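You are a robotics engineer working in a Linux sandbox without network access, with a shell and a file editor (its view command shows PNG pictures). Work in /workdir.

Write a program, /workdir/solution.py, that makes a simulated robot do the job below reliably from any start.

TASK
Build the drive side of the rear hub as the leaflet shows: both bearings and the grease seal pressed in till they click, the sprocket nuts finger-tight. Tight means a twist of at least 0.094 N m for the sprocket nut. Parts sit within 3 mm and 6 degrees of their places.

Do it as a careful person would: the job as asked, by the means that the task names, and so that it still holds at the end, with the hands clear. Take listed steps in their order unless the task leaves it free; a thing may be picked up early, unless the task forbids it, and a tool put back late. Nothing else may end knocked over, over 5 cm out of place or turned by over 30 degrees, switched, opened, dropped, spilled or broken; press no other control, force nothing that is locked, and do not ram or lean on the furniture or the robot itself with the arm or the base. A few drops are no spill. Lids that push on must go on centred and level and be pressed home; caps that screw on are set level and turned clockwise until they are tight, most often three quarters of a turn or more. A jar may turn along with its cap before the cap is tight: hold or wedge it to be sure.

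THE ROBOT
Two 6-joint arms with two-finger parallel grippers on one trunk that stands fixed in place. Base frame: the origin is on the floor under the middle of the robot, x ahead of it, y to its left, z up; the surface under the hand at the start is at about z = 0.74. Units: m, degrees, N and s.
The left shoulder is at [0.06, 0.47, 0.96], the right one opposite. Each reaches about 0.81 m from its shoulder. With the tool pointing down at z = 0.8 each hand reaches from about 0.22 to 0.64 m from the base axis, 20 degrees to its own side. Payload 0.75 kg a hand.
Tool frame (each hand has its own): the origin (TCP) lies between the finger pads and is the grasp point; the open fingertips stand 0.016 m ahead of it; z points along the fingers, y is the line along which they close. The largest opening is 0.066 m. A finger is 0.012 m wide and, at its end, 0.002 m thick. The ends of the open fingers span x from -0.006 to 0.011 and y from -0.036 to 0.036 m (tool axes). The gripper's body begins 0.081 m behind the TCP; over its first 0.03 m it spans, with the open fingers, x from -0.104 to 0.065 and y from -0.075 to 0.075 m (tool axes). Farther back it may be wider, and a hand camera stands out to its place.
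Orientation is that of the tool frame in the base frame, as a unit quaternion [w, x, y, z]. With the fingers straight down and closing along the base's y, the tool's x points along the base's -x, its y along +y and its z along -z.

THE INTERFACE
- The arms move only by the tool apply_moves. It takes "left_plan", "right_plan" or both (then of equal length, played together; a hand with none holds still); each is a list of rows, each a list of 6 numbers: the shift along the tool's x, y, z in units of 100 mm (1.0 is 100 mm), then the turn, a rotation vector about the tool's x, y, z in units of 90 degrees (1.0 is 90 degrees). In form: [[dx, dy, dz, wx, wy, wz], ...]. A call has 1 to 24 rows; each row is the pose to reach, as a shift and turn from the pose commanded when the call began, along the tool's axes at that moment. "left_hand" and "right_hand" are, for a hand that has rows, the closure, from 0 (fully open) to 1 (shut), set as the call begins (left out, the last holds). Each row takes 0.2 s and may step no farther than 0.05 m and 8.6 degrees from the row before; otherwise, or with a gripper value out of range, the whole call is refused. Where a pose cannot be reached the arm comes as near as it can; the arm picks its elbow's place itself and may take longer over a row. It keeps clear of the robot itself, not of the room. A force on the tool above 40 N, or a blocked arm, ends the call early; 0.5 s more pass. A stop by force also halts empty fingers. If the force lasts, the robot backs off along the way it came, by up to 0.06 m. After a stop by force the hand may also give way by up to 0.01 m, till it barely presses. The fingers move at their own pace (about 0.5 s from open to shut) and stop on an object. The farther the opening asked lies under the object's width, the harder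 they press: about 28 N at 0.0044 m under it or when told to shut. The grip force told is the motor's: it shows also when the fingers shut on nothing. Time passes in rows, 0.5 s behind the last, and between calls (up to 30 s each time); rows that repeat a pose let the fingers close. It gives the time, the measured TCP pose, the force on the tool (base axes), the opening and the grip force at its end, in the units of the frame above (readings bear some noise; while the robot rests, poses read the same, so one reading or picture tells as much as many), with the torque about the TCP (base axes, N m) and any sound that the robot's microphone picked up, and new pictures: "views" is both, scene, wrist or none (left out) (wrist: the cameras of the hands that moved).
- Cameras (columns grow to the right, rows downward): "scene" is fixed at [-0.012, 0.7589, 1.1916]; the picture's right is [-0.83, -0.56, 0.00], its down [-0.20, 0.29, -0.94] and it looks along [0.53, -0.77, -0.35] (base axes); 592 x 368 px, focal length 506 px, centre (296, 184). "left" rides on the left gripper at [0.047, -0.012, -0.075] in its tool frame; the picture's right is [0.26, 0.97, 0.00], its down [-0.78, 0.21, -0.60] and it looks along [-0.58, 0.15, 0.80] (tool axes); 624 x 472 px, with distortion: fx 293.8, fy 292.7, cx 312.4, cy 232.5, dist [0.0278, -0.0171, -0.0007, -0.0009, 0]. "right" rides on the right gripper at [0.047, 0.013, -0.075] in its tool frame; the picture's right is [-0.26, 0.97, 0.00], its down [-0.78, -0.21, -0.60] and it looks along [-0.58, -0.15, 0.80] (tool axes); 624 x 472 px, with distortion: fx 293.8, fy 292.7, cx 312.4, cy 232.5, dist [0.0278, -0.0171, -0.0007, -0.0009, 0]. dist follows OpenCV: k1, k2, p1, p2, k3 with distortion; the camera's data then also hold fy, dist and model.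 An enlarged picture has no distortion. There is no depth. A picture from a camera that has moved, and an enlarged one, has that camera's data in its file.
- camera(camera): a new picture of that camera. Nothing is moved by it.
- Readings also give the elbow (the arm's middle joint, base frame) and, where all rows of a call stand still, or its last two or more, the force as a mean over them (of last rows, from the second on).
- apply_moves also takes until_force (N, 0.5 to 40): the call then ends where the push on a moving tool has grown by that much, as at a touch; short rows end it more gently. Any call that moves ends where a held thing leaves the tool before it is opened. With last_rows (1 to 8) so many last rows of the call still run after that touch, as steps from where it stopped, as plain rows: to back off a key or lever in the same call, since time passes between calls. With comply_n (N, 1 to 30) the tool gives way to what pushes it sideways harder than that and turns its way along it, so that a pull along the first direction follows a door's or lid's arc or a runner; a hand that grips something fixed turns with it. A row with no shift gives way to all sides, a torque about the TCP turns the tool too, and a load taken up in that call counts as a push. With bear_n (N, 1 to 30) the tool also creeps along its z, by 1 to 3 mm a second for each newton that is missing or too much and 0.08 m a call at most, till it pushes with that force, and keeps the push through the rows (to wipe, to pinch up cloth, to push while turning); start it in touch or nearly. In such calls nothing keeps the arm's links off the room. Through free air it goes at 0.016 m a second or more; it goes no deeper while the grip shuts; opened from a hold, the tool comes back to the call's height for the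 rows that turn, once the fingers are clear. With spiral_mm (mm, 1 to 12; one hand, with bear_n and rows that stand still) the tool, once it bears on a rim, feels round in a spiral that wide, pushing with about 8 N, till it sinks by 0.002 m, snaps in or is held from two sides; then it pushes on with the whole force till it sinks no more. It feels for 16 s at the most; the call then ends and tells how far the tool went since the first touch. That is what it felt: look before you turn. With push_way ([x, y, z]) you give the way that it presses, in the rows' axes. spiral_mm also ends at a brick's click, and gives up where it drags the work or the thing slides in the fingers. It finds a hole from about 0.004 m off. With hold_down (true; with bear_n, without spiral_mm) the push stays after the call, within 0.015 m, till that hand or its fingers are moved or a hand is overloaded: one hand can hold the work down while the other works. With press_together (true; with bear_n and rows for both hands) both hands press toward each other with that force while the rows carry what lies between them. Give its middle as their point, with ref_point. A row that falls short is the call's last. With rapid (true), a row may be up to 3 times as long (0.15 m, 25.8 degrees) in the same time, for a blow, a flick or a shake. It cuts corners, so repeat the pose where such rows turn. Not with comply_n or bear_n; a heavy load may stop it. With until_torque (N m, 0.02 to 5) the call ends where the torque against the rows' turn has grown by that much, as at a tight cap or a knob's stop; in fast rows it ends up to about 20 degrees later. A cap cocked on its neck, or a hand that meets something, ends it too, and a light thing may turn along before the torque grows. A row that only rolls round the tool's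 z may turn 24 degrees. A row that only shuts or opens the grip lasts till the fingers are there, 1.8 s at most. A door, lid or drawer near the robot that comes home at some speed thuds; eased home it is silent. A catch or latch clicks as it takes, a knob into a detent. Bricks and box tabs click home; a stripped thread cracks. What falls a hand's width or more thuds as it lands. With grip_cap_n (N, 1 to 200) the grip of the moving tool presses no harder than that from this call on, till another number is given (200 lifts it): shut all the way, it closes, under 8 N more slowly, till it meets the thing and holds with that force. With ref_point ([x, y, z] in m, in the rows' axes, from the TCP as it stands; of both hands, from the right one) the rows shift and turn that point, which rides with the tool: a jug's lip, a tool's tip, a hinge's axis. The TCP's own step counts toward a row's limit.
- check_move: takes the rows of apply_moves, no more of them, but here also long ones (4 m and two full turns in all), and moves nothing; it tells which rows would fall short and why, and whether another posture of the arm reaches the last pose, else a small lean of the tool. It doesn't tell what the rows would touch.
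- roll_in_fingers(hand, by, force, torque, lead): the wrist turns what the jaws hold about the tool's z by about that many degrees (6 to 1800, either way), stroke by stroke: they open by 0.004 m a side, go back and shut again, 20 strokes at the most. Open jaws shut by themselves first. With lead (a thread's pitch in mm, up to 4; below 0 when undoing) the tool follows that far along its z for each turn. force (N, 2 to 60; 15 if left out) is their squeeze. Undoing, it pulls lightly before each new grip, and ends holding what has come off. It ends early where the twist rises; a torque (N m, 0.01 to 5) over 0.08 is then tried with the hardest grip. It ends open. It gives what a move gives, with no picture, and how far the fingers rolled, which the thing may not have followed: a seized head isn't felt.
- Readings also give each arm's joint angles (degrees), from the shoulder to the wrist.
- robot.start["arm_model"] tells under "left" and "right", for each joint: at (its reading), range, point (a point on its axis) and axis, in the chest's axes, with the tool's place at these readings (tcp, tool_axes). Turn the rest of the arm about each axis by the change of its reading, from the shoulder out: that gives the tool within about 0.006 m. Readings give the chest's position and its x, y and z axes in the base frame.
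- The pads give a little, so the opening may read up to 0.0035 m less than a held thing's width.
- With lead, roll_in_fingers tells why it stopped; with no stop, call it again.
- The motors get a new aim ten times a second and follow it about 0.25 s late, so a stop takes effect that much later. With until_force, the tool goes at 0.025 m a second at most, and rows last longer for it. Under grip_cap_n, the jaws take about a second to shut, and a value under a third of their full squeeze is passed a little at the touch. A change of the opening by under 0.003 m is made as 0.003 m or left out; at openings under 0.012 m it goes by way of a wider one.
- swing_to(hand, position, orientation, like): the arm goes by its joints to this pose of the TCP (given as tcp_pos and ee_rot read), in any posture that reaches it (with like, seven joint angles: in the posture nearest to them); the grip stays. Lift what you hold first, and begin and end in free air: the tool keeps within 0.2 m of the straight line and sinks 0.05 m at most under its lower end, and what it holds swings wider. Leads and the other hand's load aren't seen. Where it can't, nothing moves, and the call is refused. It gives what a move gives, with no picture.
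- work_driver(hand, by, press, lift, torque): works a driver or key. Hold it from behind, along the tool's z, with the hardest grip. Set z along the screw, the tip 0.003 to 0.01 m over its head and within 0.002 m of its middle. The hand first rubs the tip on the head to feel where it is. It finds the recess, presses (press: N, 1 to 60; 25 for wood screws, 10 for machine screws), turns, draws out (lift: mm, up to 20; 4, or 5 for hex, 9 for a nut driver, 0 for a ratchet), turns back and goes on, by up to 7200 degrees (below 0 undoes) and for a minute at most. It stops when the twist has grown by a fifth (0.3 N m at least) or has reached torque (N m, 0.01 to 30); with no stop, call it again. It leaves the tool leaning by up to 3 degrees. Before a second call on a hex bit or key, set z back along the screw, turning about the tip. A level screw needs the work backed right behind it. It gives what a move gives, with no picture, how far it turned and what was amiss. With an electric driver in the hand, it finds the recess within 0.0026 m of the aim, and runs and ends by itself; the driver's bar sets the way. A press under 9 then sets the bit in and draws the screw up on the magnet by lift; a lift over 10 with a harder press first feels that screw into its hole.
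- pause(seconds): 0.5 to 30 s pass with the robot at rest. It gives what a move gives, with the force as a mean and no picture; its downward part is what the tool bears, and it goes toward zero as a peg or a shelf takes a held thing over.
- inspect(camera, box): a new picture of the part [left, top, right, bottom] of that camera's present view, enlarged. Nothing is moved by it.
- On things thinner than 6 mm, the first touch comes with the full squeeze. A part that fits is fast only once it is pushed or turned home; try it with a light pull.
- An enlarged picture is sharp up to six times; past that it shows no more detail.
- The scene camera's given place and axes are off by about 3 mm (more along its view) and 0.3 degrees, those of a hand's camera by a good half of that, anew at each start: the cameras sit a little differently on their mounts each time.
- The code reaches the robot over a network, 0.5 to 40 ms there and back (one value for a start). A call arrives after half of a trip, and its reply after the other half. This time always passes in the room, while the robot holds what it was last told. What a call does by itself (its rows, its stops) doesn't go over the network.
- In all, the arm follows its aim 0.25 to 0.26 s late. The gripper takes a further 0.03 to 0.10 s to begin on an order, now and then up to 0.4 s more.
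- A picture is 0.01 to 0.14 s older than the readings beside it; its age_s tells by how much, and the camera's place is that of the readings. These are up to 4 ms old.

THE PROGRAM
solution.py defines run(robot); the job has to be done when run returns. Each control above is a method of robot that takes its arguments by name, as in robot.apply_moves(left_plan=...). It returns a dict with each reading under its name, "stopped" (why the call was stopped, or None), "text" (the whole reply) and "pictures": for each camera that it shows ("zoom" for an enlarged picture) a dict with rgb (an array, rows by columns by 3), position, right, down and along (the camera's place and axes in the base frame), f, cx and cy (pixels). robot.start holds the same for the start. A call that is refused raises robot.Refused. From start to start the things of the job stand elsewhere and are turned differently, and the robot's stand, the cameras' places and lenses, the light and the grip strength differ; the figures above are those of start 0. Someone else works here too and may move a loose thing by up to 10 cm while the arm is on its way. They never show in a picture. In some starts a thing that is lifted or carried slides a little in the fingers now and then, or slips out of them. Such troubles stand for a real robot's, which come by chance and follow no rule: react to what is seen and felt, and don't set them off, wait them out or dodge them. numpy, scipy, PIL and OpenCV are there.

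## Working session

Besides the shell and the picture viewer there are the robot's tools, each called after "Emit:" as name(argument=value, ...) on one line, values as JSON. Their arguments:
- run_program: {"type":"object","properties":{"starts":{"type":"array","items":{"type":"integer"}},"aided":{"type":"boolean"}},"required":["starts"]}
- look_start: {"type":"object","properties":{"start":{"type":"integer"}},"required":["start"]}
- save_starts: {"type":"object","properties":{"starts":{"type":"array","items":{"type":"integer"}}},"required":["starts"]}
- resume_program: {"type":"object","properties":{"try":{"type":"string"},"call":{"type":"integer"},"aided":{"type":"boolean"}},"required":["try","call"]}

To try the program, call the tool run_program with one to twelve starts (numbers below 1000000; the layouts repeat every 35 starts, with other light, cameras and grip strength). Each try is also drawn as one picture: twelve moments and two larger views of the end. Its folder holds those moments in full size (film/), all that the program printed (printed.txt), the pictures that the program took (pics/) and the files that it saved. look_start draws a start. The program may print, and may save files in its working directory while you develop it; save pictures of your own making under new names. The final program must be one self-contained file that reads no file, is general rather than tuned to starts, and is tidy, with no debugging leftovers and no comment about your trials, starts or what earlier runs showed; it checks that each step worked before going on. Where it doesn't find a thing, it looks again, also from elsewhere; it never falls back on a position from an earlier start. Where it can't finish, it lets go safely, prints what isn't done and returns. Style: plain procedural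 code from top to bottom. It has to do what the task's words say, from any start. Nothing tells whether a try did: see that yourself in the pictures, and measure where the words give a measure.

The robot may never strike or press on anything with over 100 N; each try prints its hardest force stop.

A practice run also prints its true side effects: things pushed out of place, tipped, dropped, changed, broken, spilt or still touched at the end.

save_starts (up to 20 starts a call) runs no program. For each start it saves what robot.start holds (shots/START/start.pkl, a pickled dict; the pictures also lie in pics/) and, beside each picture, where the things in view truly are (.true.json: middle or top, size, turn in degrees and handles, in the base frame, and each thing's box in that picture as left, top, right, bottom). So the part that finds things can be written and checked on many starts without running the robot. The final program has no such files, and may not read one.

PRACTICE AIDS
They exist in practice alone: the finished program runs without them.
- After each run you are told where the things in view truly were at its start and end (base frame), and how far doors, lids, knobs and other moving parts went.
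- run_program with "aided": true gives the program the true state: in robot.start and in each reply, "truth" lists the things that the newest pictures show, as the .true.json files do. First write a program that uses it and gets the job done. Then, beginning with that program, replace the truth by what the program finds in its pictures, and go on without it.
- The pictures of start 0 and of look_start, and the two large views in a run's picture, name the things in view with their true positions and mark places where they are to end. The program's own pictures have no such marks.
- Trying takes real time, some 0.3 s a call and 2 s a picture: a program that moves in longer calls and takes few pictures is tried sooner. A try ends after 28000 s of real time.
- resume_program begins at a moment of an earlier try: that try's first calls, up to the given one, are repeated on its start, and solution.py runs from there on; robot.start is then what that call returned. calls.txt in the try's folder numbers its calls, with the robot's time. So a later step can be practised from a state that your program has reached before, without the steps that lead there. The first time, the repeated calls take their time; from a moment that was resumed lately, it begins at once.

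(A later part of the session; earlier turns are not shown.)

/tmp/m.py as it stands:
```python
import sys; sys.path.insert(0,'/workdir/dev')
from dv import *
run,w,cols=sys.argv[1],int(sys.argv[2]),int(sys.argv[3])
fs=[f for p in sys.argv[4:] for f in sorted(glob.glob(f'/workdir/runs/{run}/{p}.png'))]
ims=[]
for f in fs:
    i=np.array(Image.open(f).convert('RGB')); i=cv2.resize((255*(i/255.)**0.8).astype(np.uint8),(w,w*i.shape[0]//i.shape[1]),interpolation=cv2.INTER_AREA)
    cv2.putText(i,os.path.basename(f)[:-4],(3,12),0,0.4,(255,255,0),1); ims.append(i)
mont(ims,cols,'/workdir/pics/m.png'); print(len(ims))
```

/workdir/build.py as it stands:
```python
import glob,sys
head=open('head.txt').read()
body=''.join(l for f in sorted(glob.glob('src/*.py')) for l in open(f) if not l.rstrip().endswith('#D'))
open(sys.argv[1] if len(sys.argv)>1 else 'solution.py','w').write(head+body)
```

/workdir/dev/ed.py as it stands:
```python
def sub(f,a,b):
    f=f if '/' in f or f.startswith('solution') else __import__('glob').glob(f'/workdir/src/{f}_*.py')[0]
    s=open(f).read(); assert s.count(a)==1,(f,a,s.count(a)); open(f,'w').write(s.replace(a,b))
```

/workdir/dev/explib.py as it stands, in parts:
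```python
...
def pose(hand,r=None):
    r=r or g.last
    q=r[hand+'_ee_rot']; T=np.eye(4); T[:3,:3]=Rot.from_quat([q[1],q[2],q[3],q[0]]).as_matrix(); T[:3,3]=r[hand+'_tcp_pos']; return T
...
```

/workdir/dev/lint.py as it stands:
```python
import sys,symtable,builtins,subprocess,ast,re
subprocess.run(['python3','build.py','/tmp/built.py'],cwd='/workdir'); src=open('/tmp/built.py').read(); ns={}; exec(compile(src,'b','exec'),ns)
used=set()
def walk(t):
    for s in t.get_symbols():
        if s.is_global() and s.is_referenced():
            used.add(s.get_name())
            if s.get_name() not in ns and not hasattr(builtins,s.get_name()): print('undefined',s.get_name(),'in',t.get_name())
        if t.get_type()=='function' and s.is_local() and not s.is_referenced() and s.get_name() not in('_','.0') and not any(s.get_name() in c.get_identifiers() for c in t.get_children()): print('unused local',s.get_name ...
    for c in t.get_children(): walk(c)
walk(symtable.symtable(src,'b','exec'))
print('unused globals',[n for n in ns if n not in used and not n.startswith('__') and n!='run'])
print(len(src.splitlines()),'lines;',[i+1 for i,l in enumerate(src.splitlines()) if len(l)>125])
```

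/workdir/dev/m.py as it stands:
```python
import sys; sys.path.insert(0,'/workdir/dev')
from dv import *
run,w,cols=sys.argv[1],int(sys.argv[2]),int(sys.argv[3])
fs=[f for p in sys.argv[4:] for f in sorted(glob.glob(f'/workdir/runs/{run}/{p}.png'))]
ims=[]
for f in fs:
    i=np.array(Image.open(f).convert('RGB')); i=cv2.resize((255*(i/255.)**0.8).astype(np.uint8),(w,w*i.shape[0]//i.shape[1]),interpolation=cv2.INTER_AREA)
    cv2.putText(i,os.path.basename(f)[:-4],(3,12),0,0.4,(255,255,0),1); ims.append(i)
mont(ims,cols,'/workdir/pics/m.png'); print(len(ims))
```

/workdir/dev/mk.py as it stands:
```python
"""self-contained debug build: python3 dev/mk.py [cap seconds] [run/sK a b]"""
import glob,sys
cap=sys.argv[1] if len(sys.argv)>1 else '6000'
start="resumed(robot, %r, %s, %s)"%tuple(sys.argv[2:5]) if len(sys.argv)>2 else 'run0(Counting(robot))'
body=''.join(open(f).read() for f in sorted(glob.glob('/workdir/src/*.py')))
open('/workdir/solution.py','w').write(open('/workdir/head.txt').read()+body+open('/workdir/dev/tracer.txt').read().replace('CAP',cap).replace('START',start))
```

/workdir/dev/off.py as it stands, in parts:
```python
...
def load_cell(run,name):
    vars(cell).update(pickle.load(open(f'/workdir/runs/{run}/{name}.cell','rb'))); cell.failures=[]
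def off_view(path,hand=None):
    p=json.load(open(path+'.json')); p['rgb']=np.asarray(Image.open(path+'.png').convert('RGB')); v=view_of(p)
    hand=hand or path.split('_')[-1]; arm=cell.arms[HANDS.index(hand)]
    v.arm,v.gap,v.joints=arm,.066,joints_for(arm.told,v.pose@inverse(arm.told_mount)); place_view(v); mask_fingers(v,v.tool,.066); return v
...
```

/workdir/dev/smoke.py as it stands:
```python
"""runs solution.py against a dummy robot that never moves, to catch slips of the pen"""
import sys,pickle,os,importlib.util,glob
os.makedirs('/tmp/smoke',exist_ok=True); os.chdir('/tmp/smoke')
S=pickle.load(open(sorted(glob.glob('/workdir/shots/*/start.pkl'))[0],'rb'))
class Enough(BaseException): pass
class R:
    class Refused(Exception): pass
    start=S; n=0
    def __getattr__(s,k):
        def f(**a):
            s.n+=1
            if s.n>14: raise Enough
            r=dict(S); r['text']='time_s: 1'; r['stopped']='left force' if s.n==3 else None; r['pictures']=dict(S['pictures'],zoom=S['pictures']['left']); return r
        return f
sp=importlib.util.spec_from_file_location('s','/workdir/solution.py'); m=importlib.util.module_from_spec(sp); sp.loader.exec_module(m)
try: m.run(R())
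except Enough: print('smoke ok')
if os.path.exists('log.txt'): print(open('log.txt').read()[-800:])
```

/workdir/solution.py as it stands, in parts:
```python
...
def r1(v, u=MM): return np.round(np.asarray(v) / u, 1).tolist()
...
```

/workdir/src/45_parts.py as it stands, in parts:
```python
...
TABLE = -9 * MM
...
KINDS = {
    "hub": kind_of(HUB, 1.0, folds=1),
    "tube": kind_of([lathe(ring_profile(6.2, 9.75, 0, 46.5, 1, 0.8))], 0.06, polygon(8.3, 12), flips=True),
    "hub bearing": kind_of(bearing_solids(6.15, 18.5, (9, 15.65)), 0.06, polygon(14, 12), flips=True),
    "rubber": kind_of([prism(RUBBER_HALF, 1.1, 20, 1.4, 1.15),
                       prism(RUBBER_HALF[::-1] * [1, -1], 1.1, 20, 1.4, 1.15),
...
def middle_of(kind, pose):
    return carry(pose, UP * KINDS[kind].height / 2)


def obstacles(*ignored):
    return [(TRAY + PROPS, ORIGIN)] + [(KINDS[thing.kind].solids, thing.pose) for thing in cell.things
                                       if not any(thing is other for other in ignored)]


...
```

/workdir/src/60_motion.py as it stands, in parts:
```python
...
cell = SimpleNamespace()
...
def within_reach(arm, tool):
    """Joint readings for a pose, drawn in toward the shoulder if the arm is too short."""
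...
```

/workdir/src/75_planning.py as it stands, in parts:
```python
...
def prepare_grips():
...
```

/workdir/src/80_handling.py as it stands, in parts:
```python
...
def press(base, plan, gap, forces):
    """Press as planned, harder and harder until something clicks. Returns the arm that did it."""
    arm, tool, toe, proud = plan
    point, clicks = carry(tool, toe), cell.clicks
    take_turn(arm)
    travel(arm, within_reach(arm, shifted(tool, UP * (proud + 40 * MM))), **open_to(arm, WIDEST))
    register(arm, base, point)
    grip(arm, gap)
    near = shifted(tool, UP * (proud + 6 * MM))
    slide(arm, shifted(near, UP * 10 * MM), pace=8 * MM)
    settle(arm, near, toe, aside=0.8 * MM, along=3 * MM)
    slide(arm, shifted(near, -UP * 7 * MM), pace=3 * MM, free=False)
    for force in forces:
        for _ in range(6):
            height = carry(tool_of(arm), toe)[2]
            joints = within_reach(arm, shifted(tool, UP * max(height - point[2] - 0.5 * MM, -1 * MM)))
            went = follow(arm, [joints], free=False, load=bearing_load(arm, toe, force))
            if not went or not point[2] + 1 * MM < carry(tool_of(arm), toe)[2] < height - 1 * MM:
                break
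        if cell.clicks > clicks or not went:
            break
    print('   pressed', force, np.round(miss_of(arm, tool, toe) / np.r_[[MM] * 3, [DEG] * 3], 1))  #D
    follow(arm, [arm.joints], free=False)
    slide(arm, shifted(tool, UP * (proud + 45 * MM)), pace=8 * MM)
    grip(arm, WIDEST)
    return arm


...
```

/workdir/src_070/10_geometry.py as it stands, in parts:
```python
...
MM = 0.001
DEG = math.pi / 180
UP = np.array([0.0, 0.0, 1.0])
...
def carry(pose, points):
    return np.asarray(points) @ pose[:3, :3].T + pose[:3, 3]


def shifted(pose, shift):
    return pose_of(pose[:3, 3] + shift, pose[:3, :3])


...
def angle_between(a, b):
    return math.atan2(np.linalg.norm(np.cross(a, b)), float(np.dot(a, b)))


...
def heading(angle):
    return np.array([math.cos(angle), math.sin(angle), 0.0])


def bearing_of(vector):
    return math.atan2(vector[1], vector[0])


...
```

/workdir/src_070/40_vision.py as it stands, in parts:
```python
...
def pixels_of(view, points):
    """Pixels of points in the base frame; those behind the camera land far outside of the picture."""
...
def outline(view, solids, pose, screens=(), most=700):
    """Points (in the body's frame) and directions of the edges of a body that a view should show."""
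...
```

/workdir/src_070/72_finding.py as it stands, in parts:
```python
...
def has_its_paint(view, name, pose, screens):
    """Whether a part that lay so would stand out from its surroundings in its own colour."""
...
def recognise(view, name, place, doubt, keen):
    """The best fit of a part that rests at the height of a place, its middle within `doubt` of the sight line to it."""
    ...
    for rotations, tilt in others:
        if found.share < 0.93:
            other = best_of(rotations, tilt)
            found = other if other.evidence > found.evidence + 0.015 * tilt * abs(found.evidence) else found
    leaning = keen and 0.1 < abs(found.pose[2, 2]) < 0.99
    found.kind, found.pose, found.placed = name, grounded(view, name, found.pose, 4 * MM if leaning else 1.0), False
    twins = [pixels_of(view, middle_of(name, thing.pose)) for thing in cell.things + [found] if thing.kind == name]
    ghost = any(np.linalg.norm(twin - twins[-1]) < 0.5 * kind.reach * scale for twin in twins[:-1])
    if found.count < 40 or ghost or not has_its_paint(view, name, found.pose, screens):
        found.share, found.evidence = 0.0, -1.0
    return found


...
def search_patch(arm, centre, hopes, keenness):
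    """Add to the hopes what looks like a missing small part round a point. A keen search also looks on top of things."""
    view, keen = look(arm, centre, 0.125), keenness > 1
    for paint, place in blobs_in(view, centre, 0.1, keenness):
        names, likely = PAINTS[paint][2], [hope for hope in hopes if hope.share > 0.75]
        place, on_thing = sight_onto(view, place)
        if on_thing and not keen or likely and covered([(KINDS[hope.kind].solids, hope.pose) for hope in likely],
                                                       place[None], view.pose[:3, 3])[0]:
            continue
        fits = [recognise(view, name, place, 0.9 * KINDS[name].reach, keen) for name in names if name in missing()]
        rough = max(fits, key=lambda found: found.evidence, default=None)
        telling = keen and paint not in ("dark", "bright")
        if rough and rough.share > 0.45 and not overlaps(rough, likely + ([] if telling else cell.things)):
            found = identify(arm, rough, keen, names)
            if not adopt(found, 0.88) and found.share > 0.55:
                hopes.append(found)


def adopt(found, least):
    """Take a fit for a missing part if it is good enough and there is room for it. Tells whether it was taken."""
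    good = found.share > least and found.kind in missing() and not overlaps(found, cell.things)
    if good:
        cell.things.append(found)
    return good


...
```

```bash
cd /workdir; ls runs/070_start27/pics | awk -F_ '$1>=570 && $1<=695' | grep -v json | tr '\n' ' '; grep -n "doubt\|refound" runs/070_start27/log.txt | tail -22 | cut -c1-160; cat dev/off.py; sed -n 1,200p src/40_vision.py
```

```text
577_zoom.png 581_zoom.png 582_zoom.png 585_zoom.png 598_zoom.png 599_zoom.png 603_zoom.png 611_zoom.png 613_zoom.png 622_zoom.png 623_zoom.png 624_zoom.png 625_zoom.png 626_zoom.png 627_zoom.png 628_zoom.png 629_zoom.png 631_zoom.png 637_zoom.png 639_zoom.png 640_zoom.png 641_zoom.png 642_zoom.png 643_zoom.png 644_zoom.png 645_zoom.png 646_zoom.png 647_zoom.png 648_zoom.png 649_zoom.png 650_zoom.png 651_zoom.png 652_zoom.png 653_zoom.png 654_zoom.png 655_zoom.png 656_zoom.png 657_zoom.png 659_zoom.png 660_zoom.png 662_zoom.png 663_zoom.png 664_zoom.png 665_zoom.png 666_zoom.png 667_zoom.png 668_zoom.png 670_zoom.png 671_zoom.png 672_zoom.png 673_zoom.png 674_zoom.png 675_zoom.png 676_zoom.png 677_zoom.png 678_zoom.png 679_zoom.png 681_zoom.png 682_zoom.png 683_zoom.png 685_zoom.png 686_zoom.png 688_zoom.png 689_zoom.png 690_zoom.png 691_zoom.png 692_zoom.png 693_zoom.png 694_zoom.png 695_zoom.png 1:   doubt seal 0.88 [-195. -186.    2.] -> seal 0.79 [-195. -186.    3.]
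2:   doubt nut 0.87 [-135.  -49.    5.] -> nut 0.9 [-135.  -49.    5.]
3:   doubt nut 0.87 [129. 147.  -4.] -> nut 0.88 [129. 147.  -4.]
4:   doubt collar 0.76 [-212.  283.    3.] -> collar 0.86 [-212.  283.    3.]
74:   doubt collar 0.68 [-100.    5.   62.] -> collar 0.63 [-105.    1.   64.]
75:   refound ['collar [-105, 1, 64] t75 0.63'] sim 946 real 1698 call 582 f133
78:   doubt collar 0.72 [-149.  -72. -150.] -> collar 0.72 [-149.  -72. -150.]
79:   refound ['collar [-149, -72, -150] t13 0.72'] sim 969 real 1824 call 609 f137
81:   doubt collar 0.84 [-81. -21.  24.] -> carrier bearing 0.78 [-88. -22.  20.]
82:   doubt collar 0.76 [-92.  -2.  37.] -> collar 0.7 [-91.  -4.  38.]
83:   refound ['collar [-91, -4, 38] t76 0.70'] sim 1134 real 2024 call 666 f137
86:   doubt collar 0.71 [-84. -13.  59.] -> collar 0.33 [-90.  -9.  60.]
87:   doubt collar 0.68 [-164.   54.   12.] -> collar 0.8 [-166.   52.   12.]
88:   refound ['collar [-166, 52, 12] t90 0.80'] sim 1186 real 2098 call 691 f141
162:   doubt nut 0.84 [-170.   -5.    5.] -> nut 0.87 [-171.   -4.    5.]
163:   refound ['nut [-171, -4, 5] t0 0.87'] sim 2279 real 3626 call 1298 f186
from seq import *
from dv import *
import json,glob,os,re
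def load_cell(run,name):
    vars(cell).update(pickle.load(open(f'/workdir/runs/{run}/{name}.cell','rb'))); cell.failures=[]
def off_view(path,hand=None):
    p=json.load(open(path+'.json')); p['rgb']=np.asarray(Image.open(path+'.png').convert('RGB')); v=view_of(p)
    hand=hand or path.split('_')[-1]; arm=cell.arms[HANDS.index(hand)]
    v.arm,v.gap,v.joints=arm,.066,joints_for(arm.told,v.pose@inverse(arm.told_mount)); place_view(v); mask_fingers(v,v.tool,.066); return v
def wide(run):
    return sorted([f[:-4] for f in glob.glob(f'/workdir/runs/{run}/pics/*.png') if re.search(r'_(left|right)\.png',f)],key=lambda f:int(os.path.basename(f).split('_')[0]))
def ground_centre(v): return on_level(v,v.centre+[0,-85],0.0)[0]


# ---------------------------------------------------------------- pictures and the fitting of outlines

def view_of(picture):
    """A picture with its optics; `pose` is the camera's (x right, y down, z along) in the base frame."""
    axes = Rotation.from_matrix(np.array([picture["right"], picture["down"], picture["along"]]).T).as_matrix()
    rgb = np.asarray(picture["rgb"])
    return SimpleNamespace(rgb=rgb, tone=np.sqrt(rgb.astype(np.float32) / 255 + 0.01), fields={},
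                           pose=pose_of(picture["position"], axes), size=np.array(rgb.shape[1::-1]),
                           blind=np.zeros(rgb.shape[:2], np.uint8),
                           focal=np.array([picture["f"], picture.get("fy", picture["f"])], float),
                           centre=np.array([picture["cx"], picture["cy"]], float) - PIXEL_MIDDLE,
                           lens=np.array(picture.get("dist", np.zeros(5)), float))


PIXEL_MIDDLE = 0.5


def pixels_of(view, points):
    """Pixels of points in the base frame; those behind the camera land far outside of the picture."""
    local = (np.asarray(points) - view.pose[:3, 3]) @ view.pose[:3, :3]
    flat = np.clip(local[..., :2] / np.maximum(local[..., 2:], 1e-4), -50, 50)
    if view.lens.any():
        k1, k2, p1, p2 = view.lens[:4]
        x, y = flat[..., :1], flat[..., 1:]
        rr = np.minimum(x * x + y * y, 2.5)
        flat = flat * (1 + k1 * rr + k2 * rr * rr) + np.concatenate(
            [2 * p1 * x * y + p2 * (rr + 2 * x * x), p1 * (rr + 2 * y * y) + 2 * p2 * x * y], -1)
    return flat * view.focal + view.centre


def rays_of(view, pixels):
    flat = (np.asarray(pixels, float).reshape(-1, 2) - view.centre) / view.focal
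    if view.lens.any():
        flat = cv2.undistortPoints(flat[:, None], np.eye(3), view.lens)[:, 0]
    return unit(np.c_[flat, np.ones(len(flat))]) @ view.pose[:3, :3].T


def on_level(view, pixels, height):
    rays = rays_of(view, pixels)
    return view.pose[:3, 3] + rays * (height - view.pose[2, 3]) / np.minimum(rays[:, 2:], -1e-3)


def sample(image, pixels):
    pixels = np.asarray(pixels, np.float32)
    flat = pixels.reshape(-1, 2)
    padded = np.vstack([flat, np.zeros((-len(flat) % 512 + 512, 2), np.float32)]).reshape(-1, 512, 2)
    values = cv2.remap(image, padded, None, cv2.INTER_LINEAR, borderMode=cv2.BORDER_REPLICATE)
    return values.reshape((-1,) + image.shape[2:])[:len(flat)].reshape(pixels.shape[:-1] + image.shape[2:])


def in_sight(view, pixels):
    x, y = pixels[..., 0], pixels[..., 1]
    inside = (x > 3) & (y > 3) & (x < view.size[0] - 4) & (y < view.size[1] - 4)
    return inside & (view.blind[(y * inside).astype(int), (x * inside).astype(int)] == 0)


def edge_field(view, blur):
    """Per pixel the direction of the edge there as a doubled angle, of a length near 1 on clear edges."""
    if blur not in view.fields:
        smooth = cv2.GaussianBlur(view.tone, (0, 0), 0.8)
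        gx, gy = (cv2.Sobel(smooth, cv2.CV_32F, *order, scale=1 / 8) for order in ((1, 0), (0, 1)))
        power = (gx * gx + gy * gy).mean(2)
        floor = max(12 * float(np.quantile(power[::4, ::4], 0.3)), 0.006 ** 2)
        field = np.dstack([(gx * gx - gy * gy).mean(2), (2 * gx * gy).mean(2)]) / (power + floor)[..., None]
        view.fields[blur] = cv2.GaussianBlur(field, (0, 0), blur) if blur else field
    return view.fields[blur]


def outline(view, solids, pose, screens=(), most=700):
    """Points (in the body's frame) and directions of the edges of a body that a view should show."""
    eye = carry(inverse(pose), view.pose[:3, 3])
    points, tangents, outward = map(np.vstack, zip(*[edges for solid in solids for edges in edges_of(solid, eye)]))
    keep = np.flatnonzero(in_sight(view, pixels_of(view, carry(pose, points))))
    keep = keep[np.linspace(0, len(keep) - 1, min(len(keep), 3 * most)).astype(int)]
    probes = points + 0.15 * MM * outward
    keep = keep[~hidden_by(solids, probes[keep], eye)]
    for others, their_pose in screens:
        relative = inverse(their_pose) @ pose
        keep = keep[~hidden_by(others, carry(relative, probes[keep]), carry(relative, eye))]
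    return points[keep], tangents[keep]


def drawn(view, points, tangents, pose):
    """Pixels of outline points and the unit normals to the outline there."""
    pixels = pixels_of(view, carry(pose, points))
    along = unit(pixels_of(view, carry(pose, points + 0.05 * MM * tangents)) - pixels)
    return pixels, along[..., ::-1] * [1, -1]


def agreement(view, pixels, normals, blur=0):
    """Per outline point, how well the picture has an edge of that direction there (-1 to 1)."""
    field, x, y = sample(edge_field(view, blur), pixels), normals[..., 0], normals[..., 1]
    return (field[..., 0] * (x * x - y * y) + field[..., 1] * (2 * x * y)) * in_sight(view, pixels)


def best_shift(view, pixels, normals, reach):
    """The shift in the picture, up to `reach` pixels, that lays an outline best on the edges."""
    every = max(1, len(pixels) // 250)
    pixels, normals = pixels[::every], normals[::every]
    stride = max(1.0, reach / 16)
    steps = np.arange(-reach, reach + 0.1, stride)
    shifts = np.stack(np.meshgrid(steps, steps), -1).reshape(-1, 2)
    scores = agreement(view, pixels + shifts[:, None], normals, 1 if stride < 2 else 2).mean(1)
    return shifts[scores.argmax()]


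def edges_across(view, pixels, normals, reach):
    """Offsets along each normal of the picture's edges within `reach` pixels, and their weights."""
    offsets = np.arange(-reach - 2, reach + 2.1, 0.5)
    line = pixels[:, None] + offsets[:, None] * normals[:, None]
    side = normals[:, None, ::-1] * [1, -1]
    tones = sum(sample(view.tone, line + k * side) for k in (-1, 0, 1)) / 3
    slope = np.sqrt((tones[:, 3:] - tones[:, :-3] + tones[:, 2:-1] - tones[:, 1:-2]) ** 2 @ np.ones(3, np.float32))
    before, here, after = slope[:, :-2], slope[:, 1:-1], slope[:, 2:]
    where = offsets[2:-3] + 0.25 + 0.25 * (after - before) / np.maximum(2 * here - before - after, 1e-9)
    peak = (here > before) & (here >= after)
    where = np.where(peak, where, 0)
    clarity = agreement(view, pixels[:, None] + where[..., None] * normals[:, None], normals[:, None])
    return where, peak * np.clip(clarity, 0, 1) ** 2 * np.minimum(here / 0.12, 1) ** 0.5


def pixel_slopes(view, points, normals, origin):
    """How far outline points move along their normals per shift and turn (about origin) of the body."""
    base = pixels_of(view, points)
    slopes = np.stack([((pixels_of(view, points + 1e-5 * axis) - base) * normals).sum(1) / 1e-5
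                       for axis in np.eye(3)], 1)
    return np.c_[slopes, np.cross(points - origin, slopes)]


def firmness(shift, tilt, axes=ORIGIN[:3, :3], pivot=(0, 0, 0)):
    """The information matrix of a pose known to these standard deviations, along the given axes and about a
    pivot that lies so far from its origin."""
    both = lever(pivot).T @ np.kron(np.eye(2), axes)
    return both @ np.diag(1 / np.r_[np.ones(3) * shift, np.ones(3) * tilt] ** 2) @ both.T


def fit(view, solids, pose, firm, screens=(), search=0, reaches=(9, 6, 4, 3)):
    """Lay a body's outline on the edges of a view, held to the expected pose with the information `firm`. The
    result has the pose, the share of the outline that met an edge, its count of points, its information, and as
    its evidence the length of outline that met an edge less that which didn't."""
    expected = pose
    result = SimpleNamespace(pose=pose, share=0.0, count=0, firm=np.zeros((6, 6)), evidence=-1.0)
    for reach in ((0,) if search else ()) + tuple(reaches):
        points, tangents = outline(view, solids, pose, screens)
        if len(points) < 12:
            return result
        pixels, normals = drawn(view, points, tangents, pose)
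        slopes = pixel_slopes(view, carry(pose, points), normals, pose[:3, 3])
        if not reach:
            shift = best_shift(view, pixels, normals, search)
            pose = nudged(pose, np.linalg.solve(slopes.T @ slopes + 0.05 * firm, slopes.T @ (normals @ shift)))
            continue
        where, weight = edges_across(view, pixels, normals, reach)
        trust, step, pull = min(1.0, 60 / len(slopes)), np.zeros(6), step_between(pose, expected)
        for width in np.geomspace(reach / 2.2, max(0.7, reach / 6), 8):
            miss = where - (slopes @ step)[:, None]
            vote = weight * np.exp(-0.5 * (miss / width) ** 2)
            vote /= vote.sum(1, keepdims=True) + 0.15
            seen = slopes.T * vote.sum(1) @ slopes * trust / width ** 2
            step = np.linalg.solve(seen + firm, slopes.T @ (vote * where).sum(1) * trust / width ** 2 + firm @ pull)
        pose = nudged(pose, step)
        met = (weight * (np.abs(where - (slopes @ step)[:, None]) < 1.3)).max(1) > 0.1
        result = SimpleNamespace(pose=pose, share=float(met.mean()), count=len(met), firm=seen, evidence=-1.0)
    flat = pixels * np.linalg.norm(pose[:3, 3] - view.pose[:3, 3]) / view.focal
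    lengths = np.minimum(KDTree(flat).query(flat, 3)[0][:, 1:].mean(1), 4 * MM)
    result.evidence = float(lengths @ np.where(met, 1, -1))
    return result


def best_fit(view, solids, poses, firm_for, screens=(), search=12, tries=3, detail=50):
    """The best of the fits that start from the most promising of many poses."""
    starts, steps = [], np.linspace(-search, search, 2 * math.ceil(search / 4) + 1)
    shifts = np.stack(np.meshgrid(steps, steps), -1).reshape(-1, 1, 2)
    for pose in poses:
        points, tangents = outline(view, solids, pose, most=detail)
        score, shift = -1.0, np.zeros(3)
        if len(points) >= 12:
            pixels, normals = drawn(view, points, tangents, pose)
            scores = agreement(view, pixels + shifts, normals, 2).mean(1)
            middle = carry(pose, points).mean(0)
            moved = on_level(view, pixels_of(view, middle) + shifts[scores.argmax()], middle[2])[0]
            score, shift = scores.max(), moved - middle
        starts.append((score, shifted(pose, shift)))
    starts.sort(key=lambda start: -start[0])
    fits = [fit(view, solids, pose, firm_for(pose), screens) for k, (score, pose) in enumerate(starts[:tries])
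            if k == 0 or score > max(0.12, 0.7 * starts[0][0])]
    return max(fits, key=lambda found: found.evidence)
```

```bash
cd /workdir; python3 dev/m.py 070_start27 420 3 pics/577_zoom pics/581_zoom pics/582_zoom pics/598_zoom pics/689_zoom pics/691_zoom; sed -n '/def look(/,/^def /p;/def look_down_on/,/^def /p' src/70_looking.py
```

```text
6
def look(arm, centre=None, radius=0.0):
    """A picture from the hand's camera, enlarged on a ball if one is given; its pose is corrected. The places
    that later pictures give, against that of the first since a reading, show how the arm has crept."""
    optics, share = arm.optics, 1.0
    if centre is not None:
        optics.pose = tool_of(arm) @ arm.mount
        rim = pixels_of(optics, centre + radius * np.vstack([optics.pose[:3, :2].T, -optics.pose[:3, :2].T]))
        share = np.clip((np.ptp(rim, axis=0) / optics.size).max(), 1 / 6, 1)
    if share > 0.9:
        view = view_of(cell.robot.camera(camera=arm.hand)["pictures"][arm.hand])
    else:
        half = optics.size / 2 * share
        middle = np.clip((rim.min(0) + rim.max(0)) / 2, half, optics.size - half)
        box = [round(v) for v in np.r_[middle - half, middle + half]]
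        view = view_of(cell.robot.inspect(camera=arm.hand, box=box)["pictures"]["zoom"])
    if arm.read_mount is None:
        arm.read_mount = inverse(tool_at(arm.told, arm.joints)) @ view.pose
    arm.joints = joints_for(arm.told, view.pose @ inverse(arm.read_mount))
    view.arm, view.gap, view.joints = arm, arm.gap, arm.joints
    place_view(view)
    mask_fingers(view, view.tool, arm.gap)
    return view


def place_view(view):
def look_down_on(arm, target, distance, slant=0.0):
    """Bring the camera over a point. Tells whether a place for it was found."""
    take_turn(arm)
    joints, slants, distances = viewpoints(arm, target, distance * np.array([1, 1.15, 1.3, 1.5]))
    goal = first_clear(arm, joints, 3 * np.abs(slants - slant) + 6 * distances + 0.6 * effort(arm, joints), 60 * MM)
    return goal is not None and travel(arm, goal)


def wobble_at(view, point):
```

View /workdir/pics/m.png

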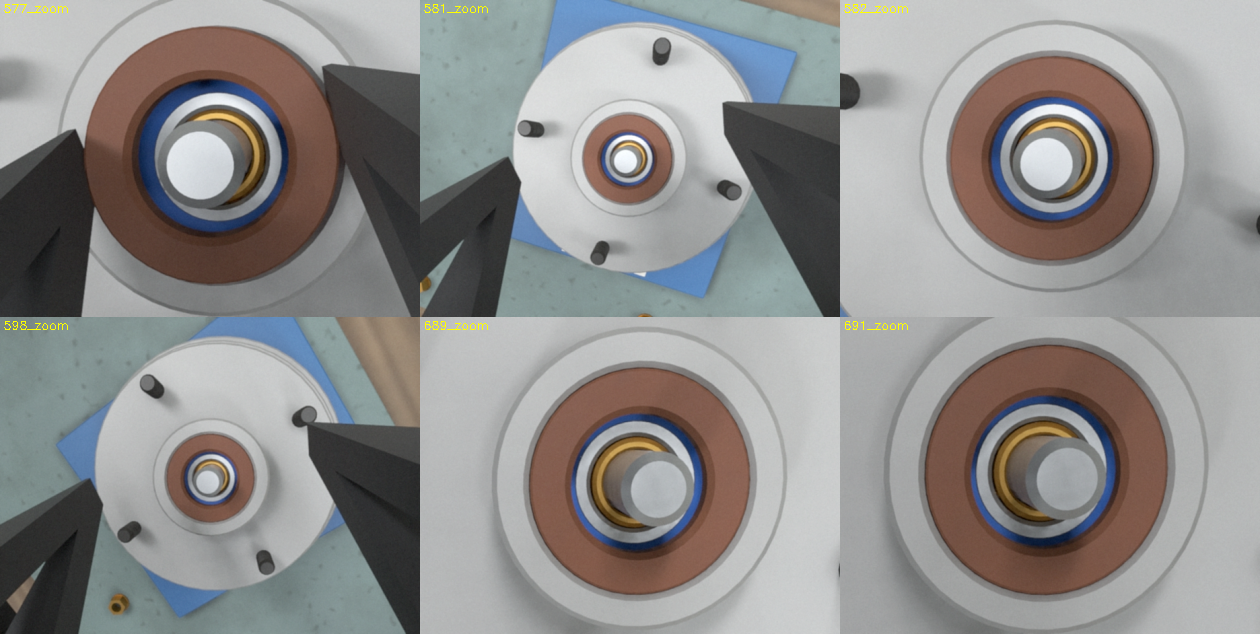

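```bash
cd /workdir; grep -n "inspect\|camera" runs/070_start27/calls.txt | sed -n 1,3p; awk 'NR>=545 && NR<=560' runs/070_start27/calls.txt | cut -c1-100; ls runs/070_start27/pics | grep -v json | wc -l; ls runs/070_start27/pics | grep -v json | sort -n | awk -F_ '$1>=695 && $1<=900' | tr '\n' ' '
```

```text
6:6 9.9 s camera
8:8 13.9 s inspect
10:10 17.1 s inspect
545 890.5 s apply_moves
546 891.2 s apply_moves
547 892.0 s apply_moves
548 893.7 s apply_moves
549 894.7 s apply_moves
550 894.7 s inspect
551 894.9 s inspect
552 904.1 s apply_moves
553 908.8 s apply_moves
554 908.8 s inspect
555 909.9 s apply_moves
556 910.6 s apply_moves
557 911.6 s apply_moves
558 912.7 s apply_moves
559 913.5 s apply_moves
560 914.4 s apply_moves
388
695_zoom.png 696_zoom.png 697_zoom.png 698_zoom.png 699_zoom.png 700_zoom.png 701_zoom.png 702_zoom.png 703_zoom.png 704_zoom.png 705_zoom.png 707_zoom.png 708_zoom.png 709_zoom.png 710_zoom.png 712_zoom.png 713_zoom.png 714_zoom.png 715_zoom.png 717_zoom.png 719_zoom.png 721_zoom.png 723_zoom.png 724_zoom.png 725_zoom.png 726_zoom.png 727_zoom.png 728_zoom.png 729_zoom.png 730_zoom.png 731_zoom.png 732_zoom.png 733_zoom.png 734_zoom.png 735_zoom.png 736_zoom.png 737_zoom.png 738_zoom.png 739_zoom.png 741_zoom.png 745_zoom.png 748_zoom.png 756_zoom.png 760_zoom.png 761_zoom.png 766_zoom.png 771_zoom.png 772_zoom.png 775_zoom.png 783_right.png 787_zoom.png 788_right.png 791_zoom.png 797_right.png 799_zoom.png 800_right.png 804_right.png 808_zoom.png 809_zoom.png 811_zoom.png 820_zoom.png 823_zoom.png 824_zoom.png 829_zoom.png 833_zoom.png 834_zoom.png 836_zoom.png 837_zoom.png 857_zoom.png 871_zoom.png 886_zoom.png 900_zoom.png 
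```

```bash
cd /workdir; python3 dev/m.py 070_start27 210 6 $(for n in 603 611 613 622 623 624 625 626 627 628 629 631 637 639 640 641 642 643 644 645 646 647 648 649; do echo pics/${n}_zoom; done)
```

```text
24
```

View /workdir/pics/m.png

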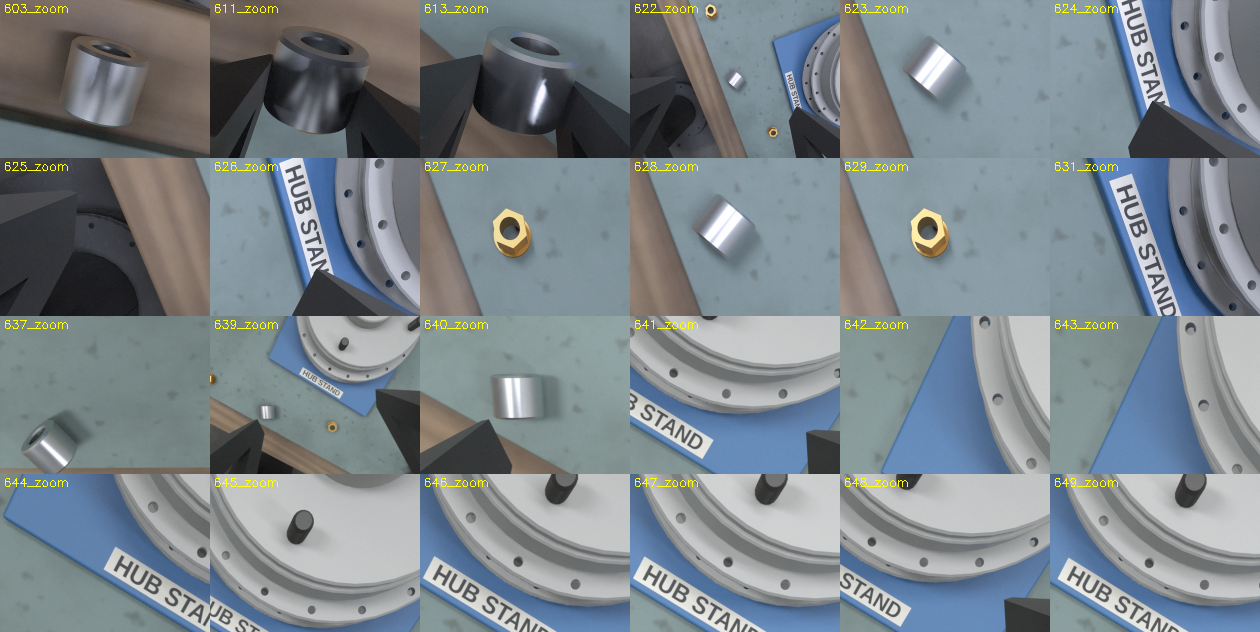

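```bash
cd /workdir/dev; export OMP_NUM_THREADS=1; cat > t_col.py <<'E'
from off import *
prepare_grips()
load_cell('070_start27','s10'); cell.things=[t for t in cell.things if t.kind!='collar']
ims=[]
for n,hand in ((623,'left'),(628,'left'),(640,'right')):
    v=off_view(f'/workdir/runs/070_start27/pics/{n}_zoom',hand)
    for keen in (False,True):
        f=recognise(v,'collar',np.array([-166,52,0])*MM,0.4*KINDS['collar'].reach,keen)
        print(n,keen,round(f.share,2),f.count,round(f.evidence,3),r1(middle_of('collar',f.pose)),round(angle_between(f.pose[:3,2],UP)/DEG), has_its_paint(v,'collar',f.pose,obstacles()))
    im=v.rgb.copy(); pts,tan=outline(v,KINDS['collar'].solids,f.pose)
    for p in pixels_of(v,carry(f.pose,pts)): cv2.circle(im,(int(p[0]),int(p[1])),1,(255,0,0),-1)
    ims.append(im)
Image.fromarray(np.hstack(ims)).save('/workdir/pics/m.png')
E
python3 t_col.py
```

```text
623 False 0.51 136 0.013 [-163.6, 48.8, 12.0] 90 True
623 True 0.51 141 0.012 [-163.5, 48.8, 12.0] 90 True
628 False 0.51 142 0.019 [-163.6, 48.9, 12.0] 90 True
628 True 0.51 141 0.02 [-163.6, 48.8, 12.1] 90 True
640 False 0.72 203 0.092 [-165.3, 55.6, 12.0] 90 True
640 True 0.72 203 0.092 [-165.3, 55.6, 12.0] 90 True
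```

View /workdir/pics/m.png

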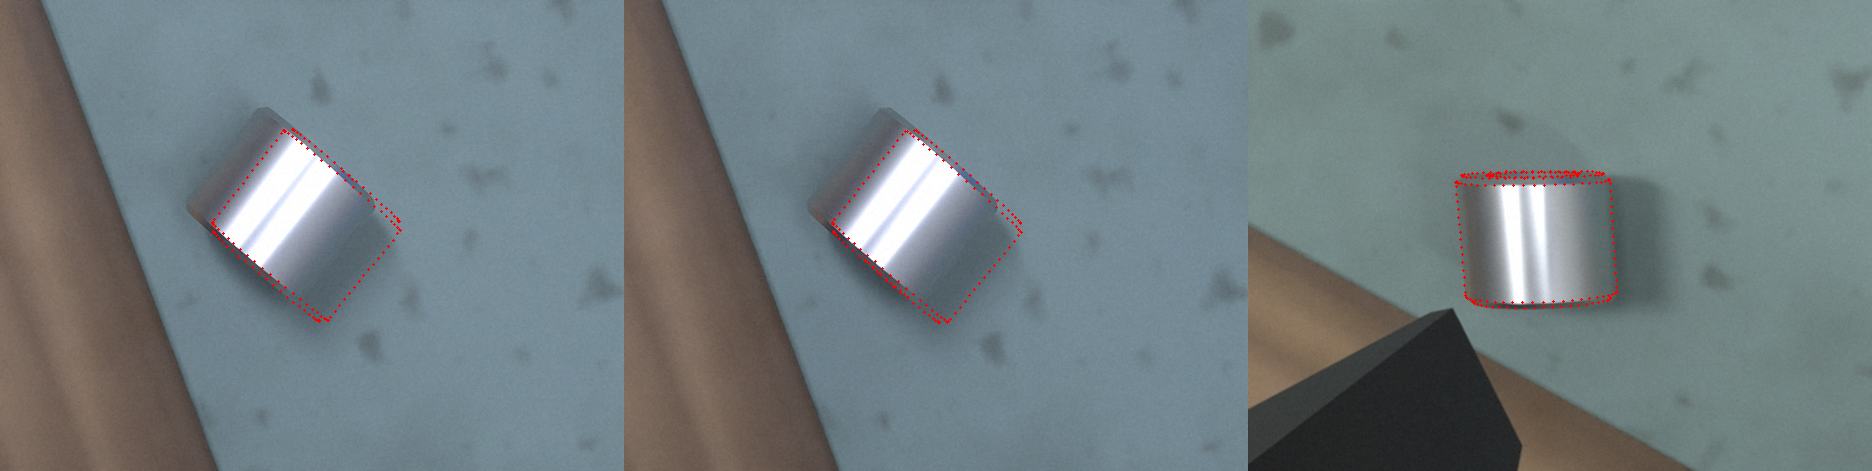

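```bash
cd /workdir/dev; export OMP_NUM_THREADS=1; cat > e_tmp.py <<'E'
from ed import sub
sub('72','''    if found.count < 40 or ghost or not has_its_paint(view, name, found.pose, screens):
''','''    unlikely = middle_of(name, found.pose)[2] < TABLE - 5 * MM or leaning and name == "collar" and found.share < 0.85
    if found.count < 40 or ghost or unlikely or not has_its_paint(view, name, found.pose, screens):
''')
sub('72','''            if not adopt(found, 0.88) and found.share > 0.55:
''','''            if not adopt(found, 0.88) and found.share > (0.45 if found.kind == "collar" else 0.55):
''')
E
python3 e_tmp.py; rm e_tmp.py; cd ..; sed -n '/DONE carrier sim/,/DONE carrier bearing/p' runs/070_start26/log.txt | cut -c1-200;  for s in 20 21 22 23 24 25 26 27 28 29 30 31; do echo "-- $s"; sed -n '/DONE carrier sim/,/DONE seal/p' runs/070_start$s/log.txt | grep "pressed" | tr '\n' ';' | tr -s ' ' | cut -c1-400; echo; done
```

```text
DONE carrier sim 838 real 1589 call 513 f98
== carrier bearing right [ 126. -327.   -2.] t 21 -> [ 0.  0. 89.] t 0 cost 0.9 3.4 tilt 32 51 w 40.00000000000001 rise 16
   in [ 0.4 -0.2 -0.5] [ 0.4 -0.5 -3. ] 4.1
   rise 15.5 14.5
   seen carrier bearing 0.99 351 [-0.3  0.3  1.8  0.2  0.2 -0. ]
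   pressed 28 [ 0.8  4.  -1.  -1.1 -2.2  0.1]
   seen carrier bearing 0.97 379 [-0.2  0.2  1.7  0.3 -0.  -0. ]
   pressed 28 [ 2.2  2.8 -1.2 -1.1 -2.4  0.2]
   seen carrier bearing 0.95 382 [-0.1  0.1  1.9  0.2 -0.1 -0. ]
   pressed 28 [ 4.   1.9 -1.  -1.2 -2.8  0.3]
   seen carrier bearing 0.96 381 [-0.3  0.2  1.8  0.3  0.1 -0. ]
   pressed 28 [ 1.8  3.3 -1.3 -1.  -2.3  0.4]
   seen carrier bearing 0.93 377 [-0.1 -0.   1.8 -0.2  0.  -0. ]
  !! 635 apply_moves heard: snap
   pressed 16 [ 2.1  1.5 -0.5 -0.6 -1.6  0.2]
   seen carrier bearing 0.93 414 [-0.1 -0.   0.7  0.   0.1 -0. ]
DONE carrier bearing sim 950 real 1763 call 640 f122
-- 20
 pressed 16 [ 1.6 -2. 0.5 -1.2 0.2 0.4]; pressed 28 [ 0.4 -5. -0.1 0.4 -1.9 -0.1]; pressed 20 [ 2.3 -2. 0.4 0.7 -2. -0.8];

-- 21
 pressed 20 [ 1.4 2.6 0.5 1.7 0.6 -0.5]; pressed 16 [-0.3 3.9 0.6 1.6 0.4 -0.4];

-- 22

-- 23
 pressed 20 [ 0.8 -0.9 0.2 0.7 -1.1 -0.6]; pressed 20 [ 0.1 -0.9 0.3 1.1 -1. -0.6];

-- 24
 pressed 16 [ 4.1 0.7 0.1 0.8 -1.4 -0.5]; pressed 20 [ 0.9 -1.4 -0.3 0.9 -1.3 -0.8];

-- 25

-- 26
 pressed 28 [ 0.8 4. -1. -1.1 -2.2 0.1]; pressed 28 [ 2.2 2.8 -1.2 -1.1 -2.4 0.2]; pressed 28 [ 4. 1.9 -1. -1.2 -2.8 0.3]; pressed 28 [ 1.8 3.3 -1.3 -1. -2.3 0.4]; pressed 16 [ 2.1 1.5 -0.5 -0.6 -1.6 0.2]; pressed 16 [ 0.2 1.5 0.2 -0.9 -1.3 0.1];

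-- 27
 pressed 20 [ 0.8 0.8 0.1 1.1 0.9 -0.5]; pressed 20 [ 1.6 2.5 0.1 1.7 0.8 -0.5];

-- 28
 pressed 28 [ 1.8 -0.8 0.8 0.5 -0.8 -0.5]; pressed 24 [ 0.4 -0.7 1. -0.5 0.3 0.2];

-- 29
 pressed 20 [ 1.1 -0.6 0.2 0.5 -0.9 -0.5]; pressed 20 [-0.4 -1.2 0.2 -0.4 0.2 -0. ];

-- 30
 pressed 24 [ 1.5 1.2 0.5 1.6 -1.7 -1.4]; pressed 28 [ 1.1 2. 0.5 0.8 -1. -0.4];

-- 31
 pressed 28 [ 3.1 1.4 0. -0.7 -2. 0.5]; pressed 16 [ 2.3 1. 1. -0.7 -1.5 0.6];
```

```bash
cd /workdir/dev; export OMP_NUM_THREADS=1; cat > e_tmp.py <<'E'
from ed import sub
sub('80','''    """Press as planned, harder and harder until something clicks. Returns the arm that did it."""
    arm, tool, toe, proud = plan
    point, clicks = carry(tool, toe), cell.clicks
''','''    """Press as planned, harder and harder until something clicks, and lead the fingertips outward, as the load draws
    them toward the shoulder. Returns the arm that did it."""
    arm, tool, toe, proud = plan
    point, clicks = carry(tool, toe), cell.clicks
    drift = 0.1 * MM * heading(bearing_of(point - arm.true.shoulder))
''')
sub('80','''            joints = within_reach(arm, shifted(tool, UP * max(height - point[2] - 0.5 * MM, -1 * MM)))
''','''            joints = within_reach(arm, shifted(tool, force * drift + UP * max(height - point[2] - 0.5 * MM, -1 * MM)))
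''')
E
python3 e_tmp.py; rm e_tmp.py; cd ..; python3 dev/mk.py 1500 070_start26/s8 9 11
```

```text
(no output)
```

Emit:
resume_program(try="070_start26", call=513)

```text
start 26: the program ran to its end; ended at 996 s after 152 calls; force stops 0; side effects: none; picture: runs/075_start26/film.png
truly, at the start (base frame, m): distance tube middle [0.576, 0.121, 0.772], turned 163.0 degrees; sealing ring middle [0.65, 0.25, 0.765], turned -90.0 degrees; cush rubber middle [0.502, 0.081, 0.759], turned 114.0 degrees; cush rubber middle [0.663, 0.131, 0.759], turned 177.0 degrees; cush rubber middle [0.481, 0.175, 0.759], turned -20.0 degrees; cush rubber middle [0.414, 0.016, 0.759], turned -97.0 degrees; flanged sleeve middle [0.392, -0.151, 0.756], turned -42.0 degrees; sprocket carrier middle [0.64, -0.238, 0.769], turned 163.0 degrees; axle collar middle [0.364, 0.186, 0.752], turned 90.0 degrees; rear sprocket middle [0.473, -0.32, 0.762], turned -90.0 degrees; hub bearing middle [0.601, 0.283, 0.755], turned -133.0 degrees; carrier bearing middle [0.708, -0.376, 0.752], turned -130.0 degrees; grease seal middle [0.537, -0.369, 0.753], turned 43.0 degrees; sprocket nut middle [0.614, 0.063, 0.754], turned -172.0 degrees; sprocket nut middle [0.38, 0.087, 0.745], turned -27.0 degrees; sprocket nut middle [0.503, -0.159, 0.754], turned 128.0 degrees
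truly, at the end (base frame, m): distance tube middle [0.58, -0.05, 0.798], turned 104.0 degrees; sealing ring middle [0.579, -0.05, 0.83], turned -71.0 degrees; cush rubber middle [0.535, -0.05, 0.819], turned 180.0 degrees; cush rubber middle [0.625, -0.051, 0.819], turned 0.0 degrees; cush rubber middle [0.58, -0.006, 0.819], turned 90.0 degrees; cush rubber middle [0.579, -0.095, 0.819], turned -91.0 degrees; flanged sleeve middle [0.58, -0.05, 0.841], turned 93.0 degrees; sprocket carrier middle [0.58, -0.05, 0.837], turned 180.0 degrees; axle collar middle [0.364, 0.186, 0.752], turned 90.0 degrees; rear sprocket middle [0.473, -0.32, 0.762], turned -90.0 degrees; hub bearing middle [0.58, -0.05, 0.828], turned -77.0 degrees; carrier bearing middle [0.58, -0.05, 0.843], turned -102.0 degrees; grease seal middle [0.58, -0.05, 0.853], turned -71.0 degrees; sprocket nut middle [0.614, 0.063, 0.754], turned -172.0 degrees; sprocket nut middle [0.38, 0.087, 0.745], turned -27.0 degrees; sprocket nut middle [0.503, -0.159, 0.754], turned 128.0 degrees
real 164 done 2 | DONE seal sim 996 real 164 call 665 f65
```

```bash
cd /workdir; cut -c1-200 runs/075_start26/log.txt
```

```text
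== carrier bearing right [ 126. -327.   -2.] t 21 -> [ 0.  0. 89.] t 0 cost 0.9 3.4 tilt 32 51 w 40.00000000000001 rise 16
   in [-0.3 -0.3 -0.9] [-1.  -0.8 -3. ] 4.1
   rise 15.6 14.5
   seen carrier bearing 0.99 336 [ 0.3 -0.   1.8  0.2  0.   0. ]
  !! 561 apply_moves heard: snap
   pressed 20 [ 0.8  1.2  0.1 -1.  -2.1  0.6]
   seen carrier bearing 0.96 412 [-0.   0.   0.6  0.2  0.2 -0. ]
DONE carrier bearing sim 890 real 52 call 566 f11
== seal right [ -44. -320.    0.] t 0 -> [ -0.   0. 101.] t 0 cost 0.7 1.9 tilt 33 33 w 40.0 rise 6
   shift [  8. -14.   0.] 0.72
  !! 582 apply_moves stopped in row 1 (right hand): the held thing left the tool; the commanded pose is now the measured one
   shifted 0.732 [-16.  -2.   3.] [ 15. -11.  16.]
   PICK FAILED 0.0 True
   refound ['seal [-41, -317, 4] t0 0.95'] sim 922 real 75 call 590 f12
== seal right [ -41. -317.    0.] t 0 -> [ -0.   0. 101.] t 0 cost 2.0 3.1 tilt 30 30 w 40.0 rise 6
   shift [  8. -14.   0.] 0.731
   shifted 0.738 [-18.  -1.   3.] [  6. -11.  -1.]
   in [-1.6  1.8  1.9] [-1.9  1.7  2.2] 2.1
   in [-1.   1.2  1. ] [-0.9  1.3  1. ] 2.1
   in [ 0.2 -0.3  0.9] [ 0.2 -0.3  0.9] 2.1
   rise 7.5 4.5
   seen seal 0.94 270 [-0.3 -0.1  1.6 -0.   0.2 -0. ]
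  !! 660 apply_moves heard: snap
   pressed 16 [ 0.1  3.  -0.2 -0.8 -1.9  0.9]
   seen seal 0.99 336 [-0.1 -0.1  0.9  0.1 -0.1  0. ]
DONE seal sim 996 real 164 call 665 f65
```

```bash
cd /workdir; python3 dev/mk.py 6000; cd dev; export OMP_NUM_THREADS=1; timeout 550 python3 smoke.py 2>&1 | tail -15; python3 lint.py | grep -v "unused local\| in top"; cd ..; rm -rf src_076; cp -r src src_076; cp solution.py dev/sol_076.py; tail -30 solution.py
```

```text
smoke ok
  !! 3 apply_moves left force
     at ['follow', 'travel', 'park', 'take_stock', 'take_stock', 'run'] right [0.282, -0.0599, 1.0854] [61.5, 24.6, 0.0, 50.4, 0.1, 105.7, 61.1] [0.5, 1.5, 0.3] 0.066

unused globals []
2539 lines; [747, 1344, 1375, 1546, 1726, 1940]
fit0, fit_part0, take_stock0, find_again0, run0 = fit, fit_part, take_stock, find_again, run
def fit(view, solids, pose, firm, *a, **k):
    f = fit0(view, solids, pose, firm, *a, **k); who = sys._getframe(1).f_code.co_name
    if who in ('see_resting', 'see_held', 'register', 'see_placed', 'see_nut'):
        nm = ([n for n, K in KINDS.items() if K.solids is solids] + ['hub'])[0]; LOG.n += 1; d = step_between(pose, f.pose)
        open('fits.txt', 'a').write(f'  f{LOG.n:03d} c{cell.robot.n} {who} {nm} share {f.share:.2f} n{f.count} d {r1(d[:3])} {r1(d[3:], DEG)}\n')
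        Image.fromarray(overlay(view, [(solids, f.pose, a[0] if a else ())])).save(f'f{LOG.n:03d}.png', compress_level=1); save_view(view, f'v{LOG.n:03d}', kind=nm, guess=pose, found=f.pose)
    return f
def clock(): return f'sim {cell.robot.t:.0f} real {time.time() - LOG.t0:.0f} call {cell.robot.n} f{LOG.n}'
def told(x): return f'{x.kind} {np.round(middle_of(x.kind, x.pose) / MM).astype(int).tolist()} t{angle_between(x.pose[:3, 2], UP) / DEG:.0f} {x.share:.2f}'
def fit_part(s):
    ok = fit_part0(s); print('DONE' if ok else 'FAILED', s.kind, clock()); cell.k = getattr(cell, 'k', 0) + 1; save_cell(f's{cell.k - 1}'); return ok
def take_stock():
    ok = take_stock0(); print('STOCK', ok, 'missing', missing(), clock()); print(' | '.join(told(t) for t in cell.things[1:])); save_cell('stock'); return ok
def find_again(t):
    old = list(cell.things); find_again0(t)
    print('   refound', [told(x) for x in cell.things if not any(x is o for o in old)], clock())
def resumed(robot, path, a, b):
    vars(cell).update(pickle.load(open('/workdir/runs/' + path + '.cell', 'rb'))); cell.robot = Counting(robot, cell.calls); cell.k = a
    for arm in cell.arms: arm.read_mount = None
    prepare_grips()
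    for s in SEATS[a:b]:
        if not fit_part(s): break
def run(robot):
    LOG.t0 = time.time()
    with open('log.txt', 'w', buffering=1) as f, contextlib.redirect_stdout(f):
        try: run0(Counting(robot))
        except Exception: traceback.print_exc(file=f)
    L = open('log.txt').read().splitlines()
    print(f"real {time.time() - LOG.t0:.0f} done {sum(l.startswith('DONE') for l in L)} |", L[-1][:150] if L else '')
```

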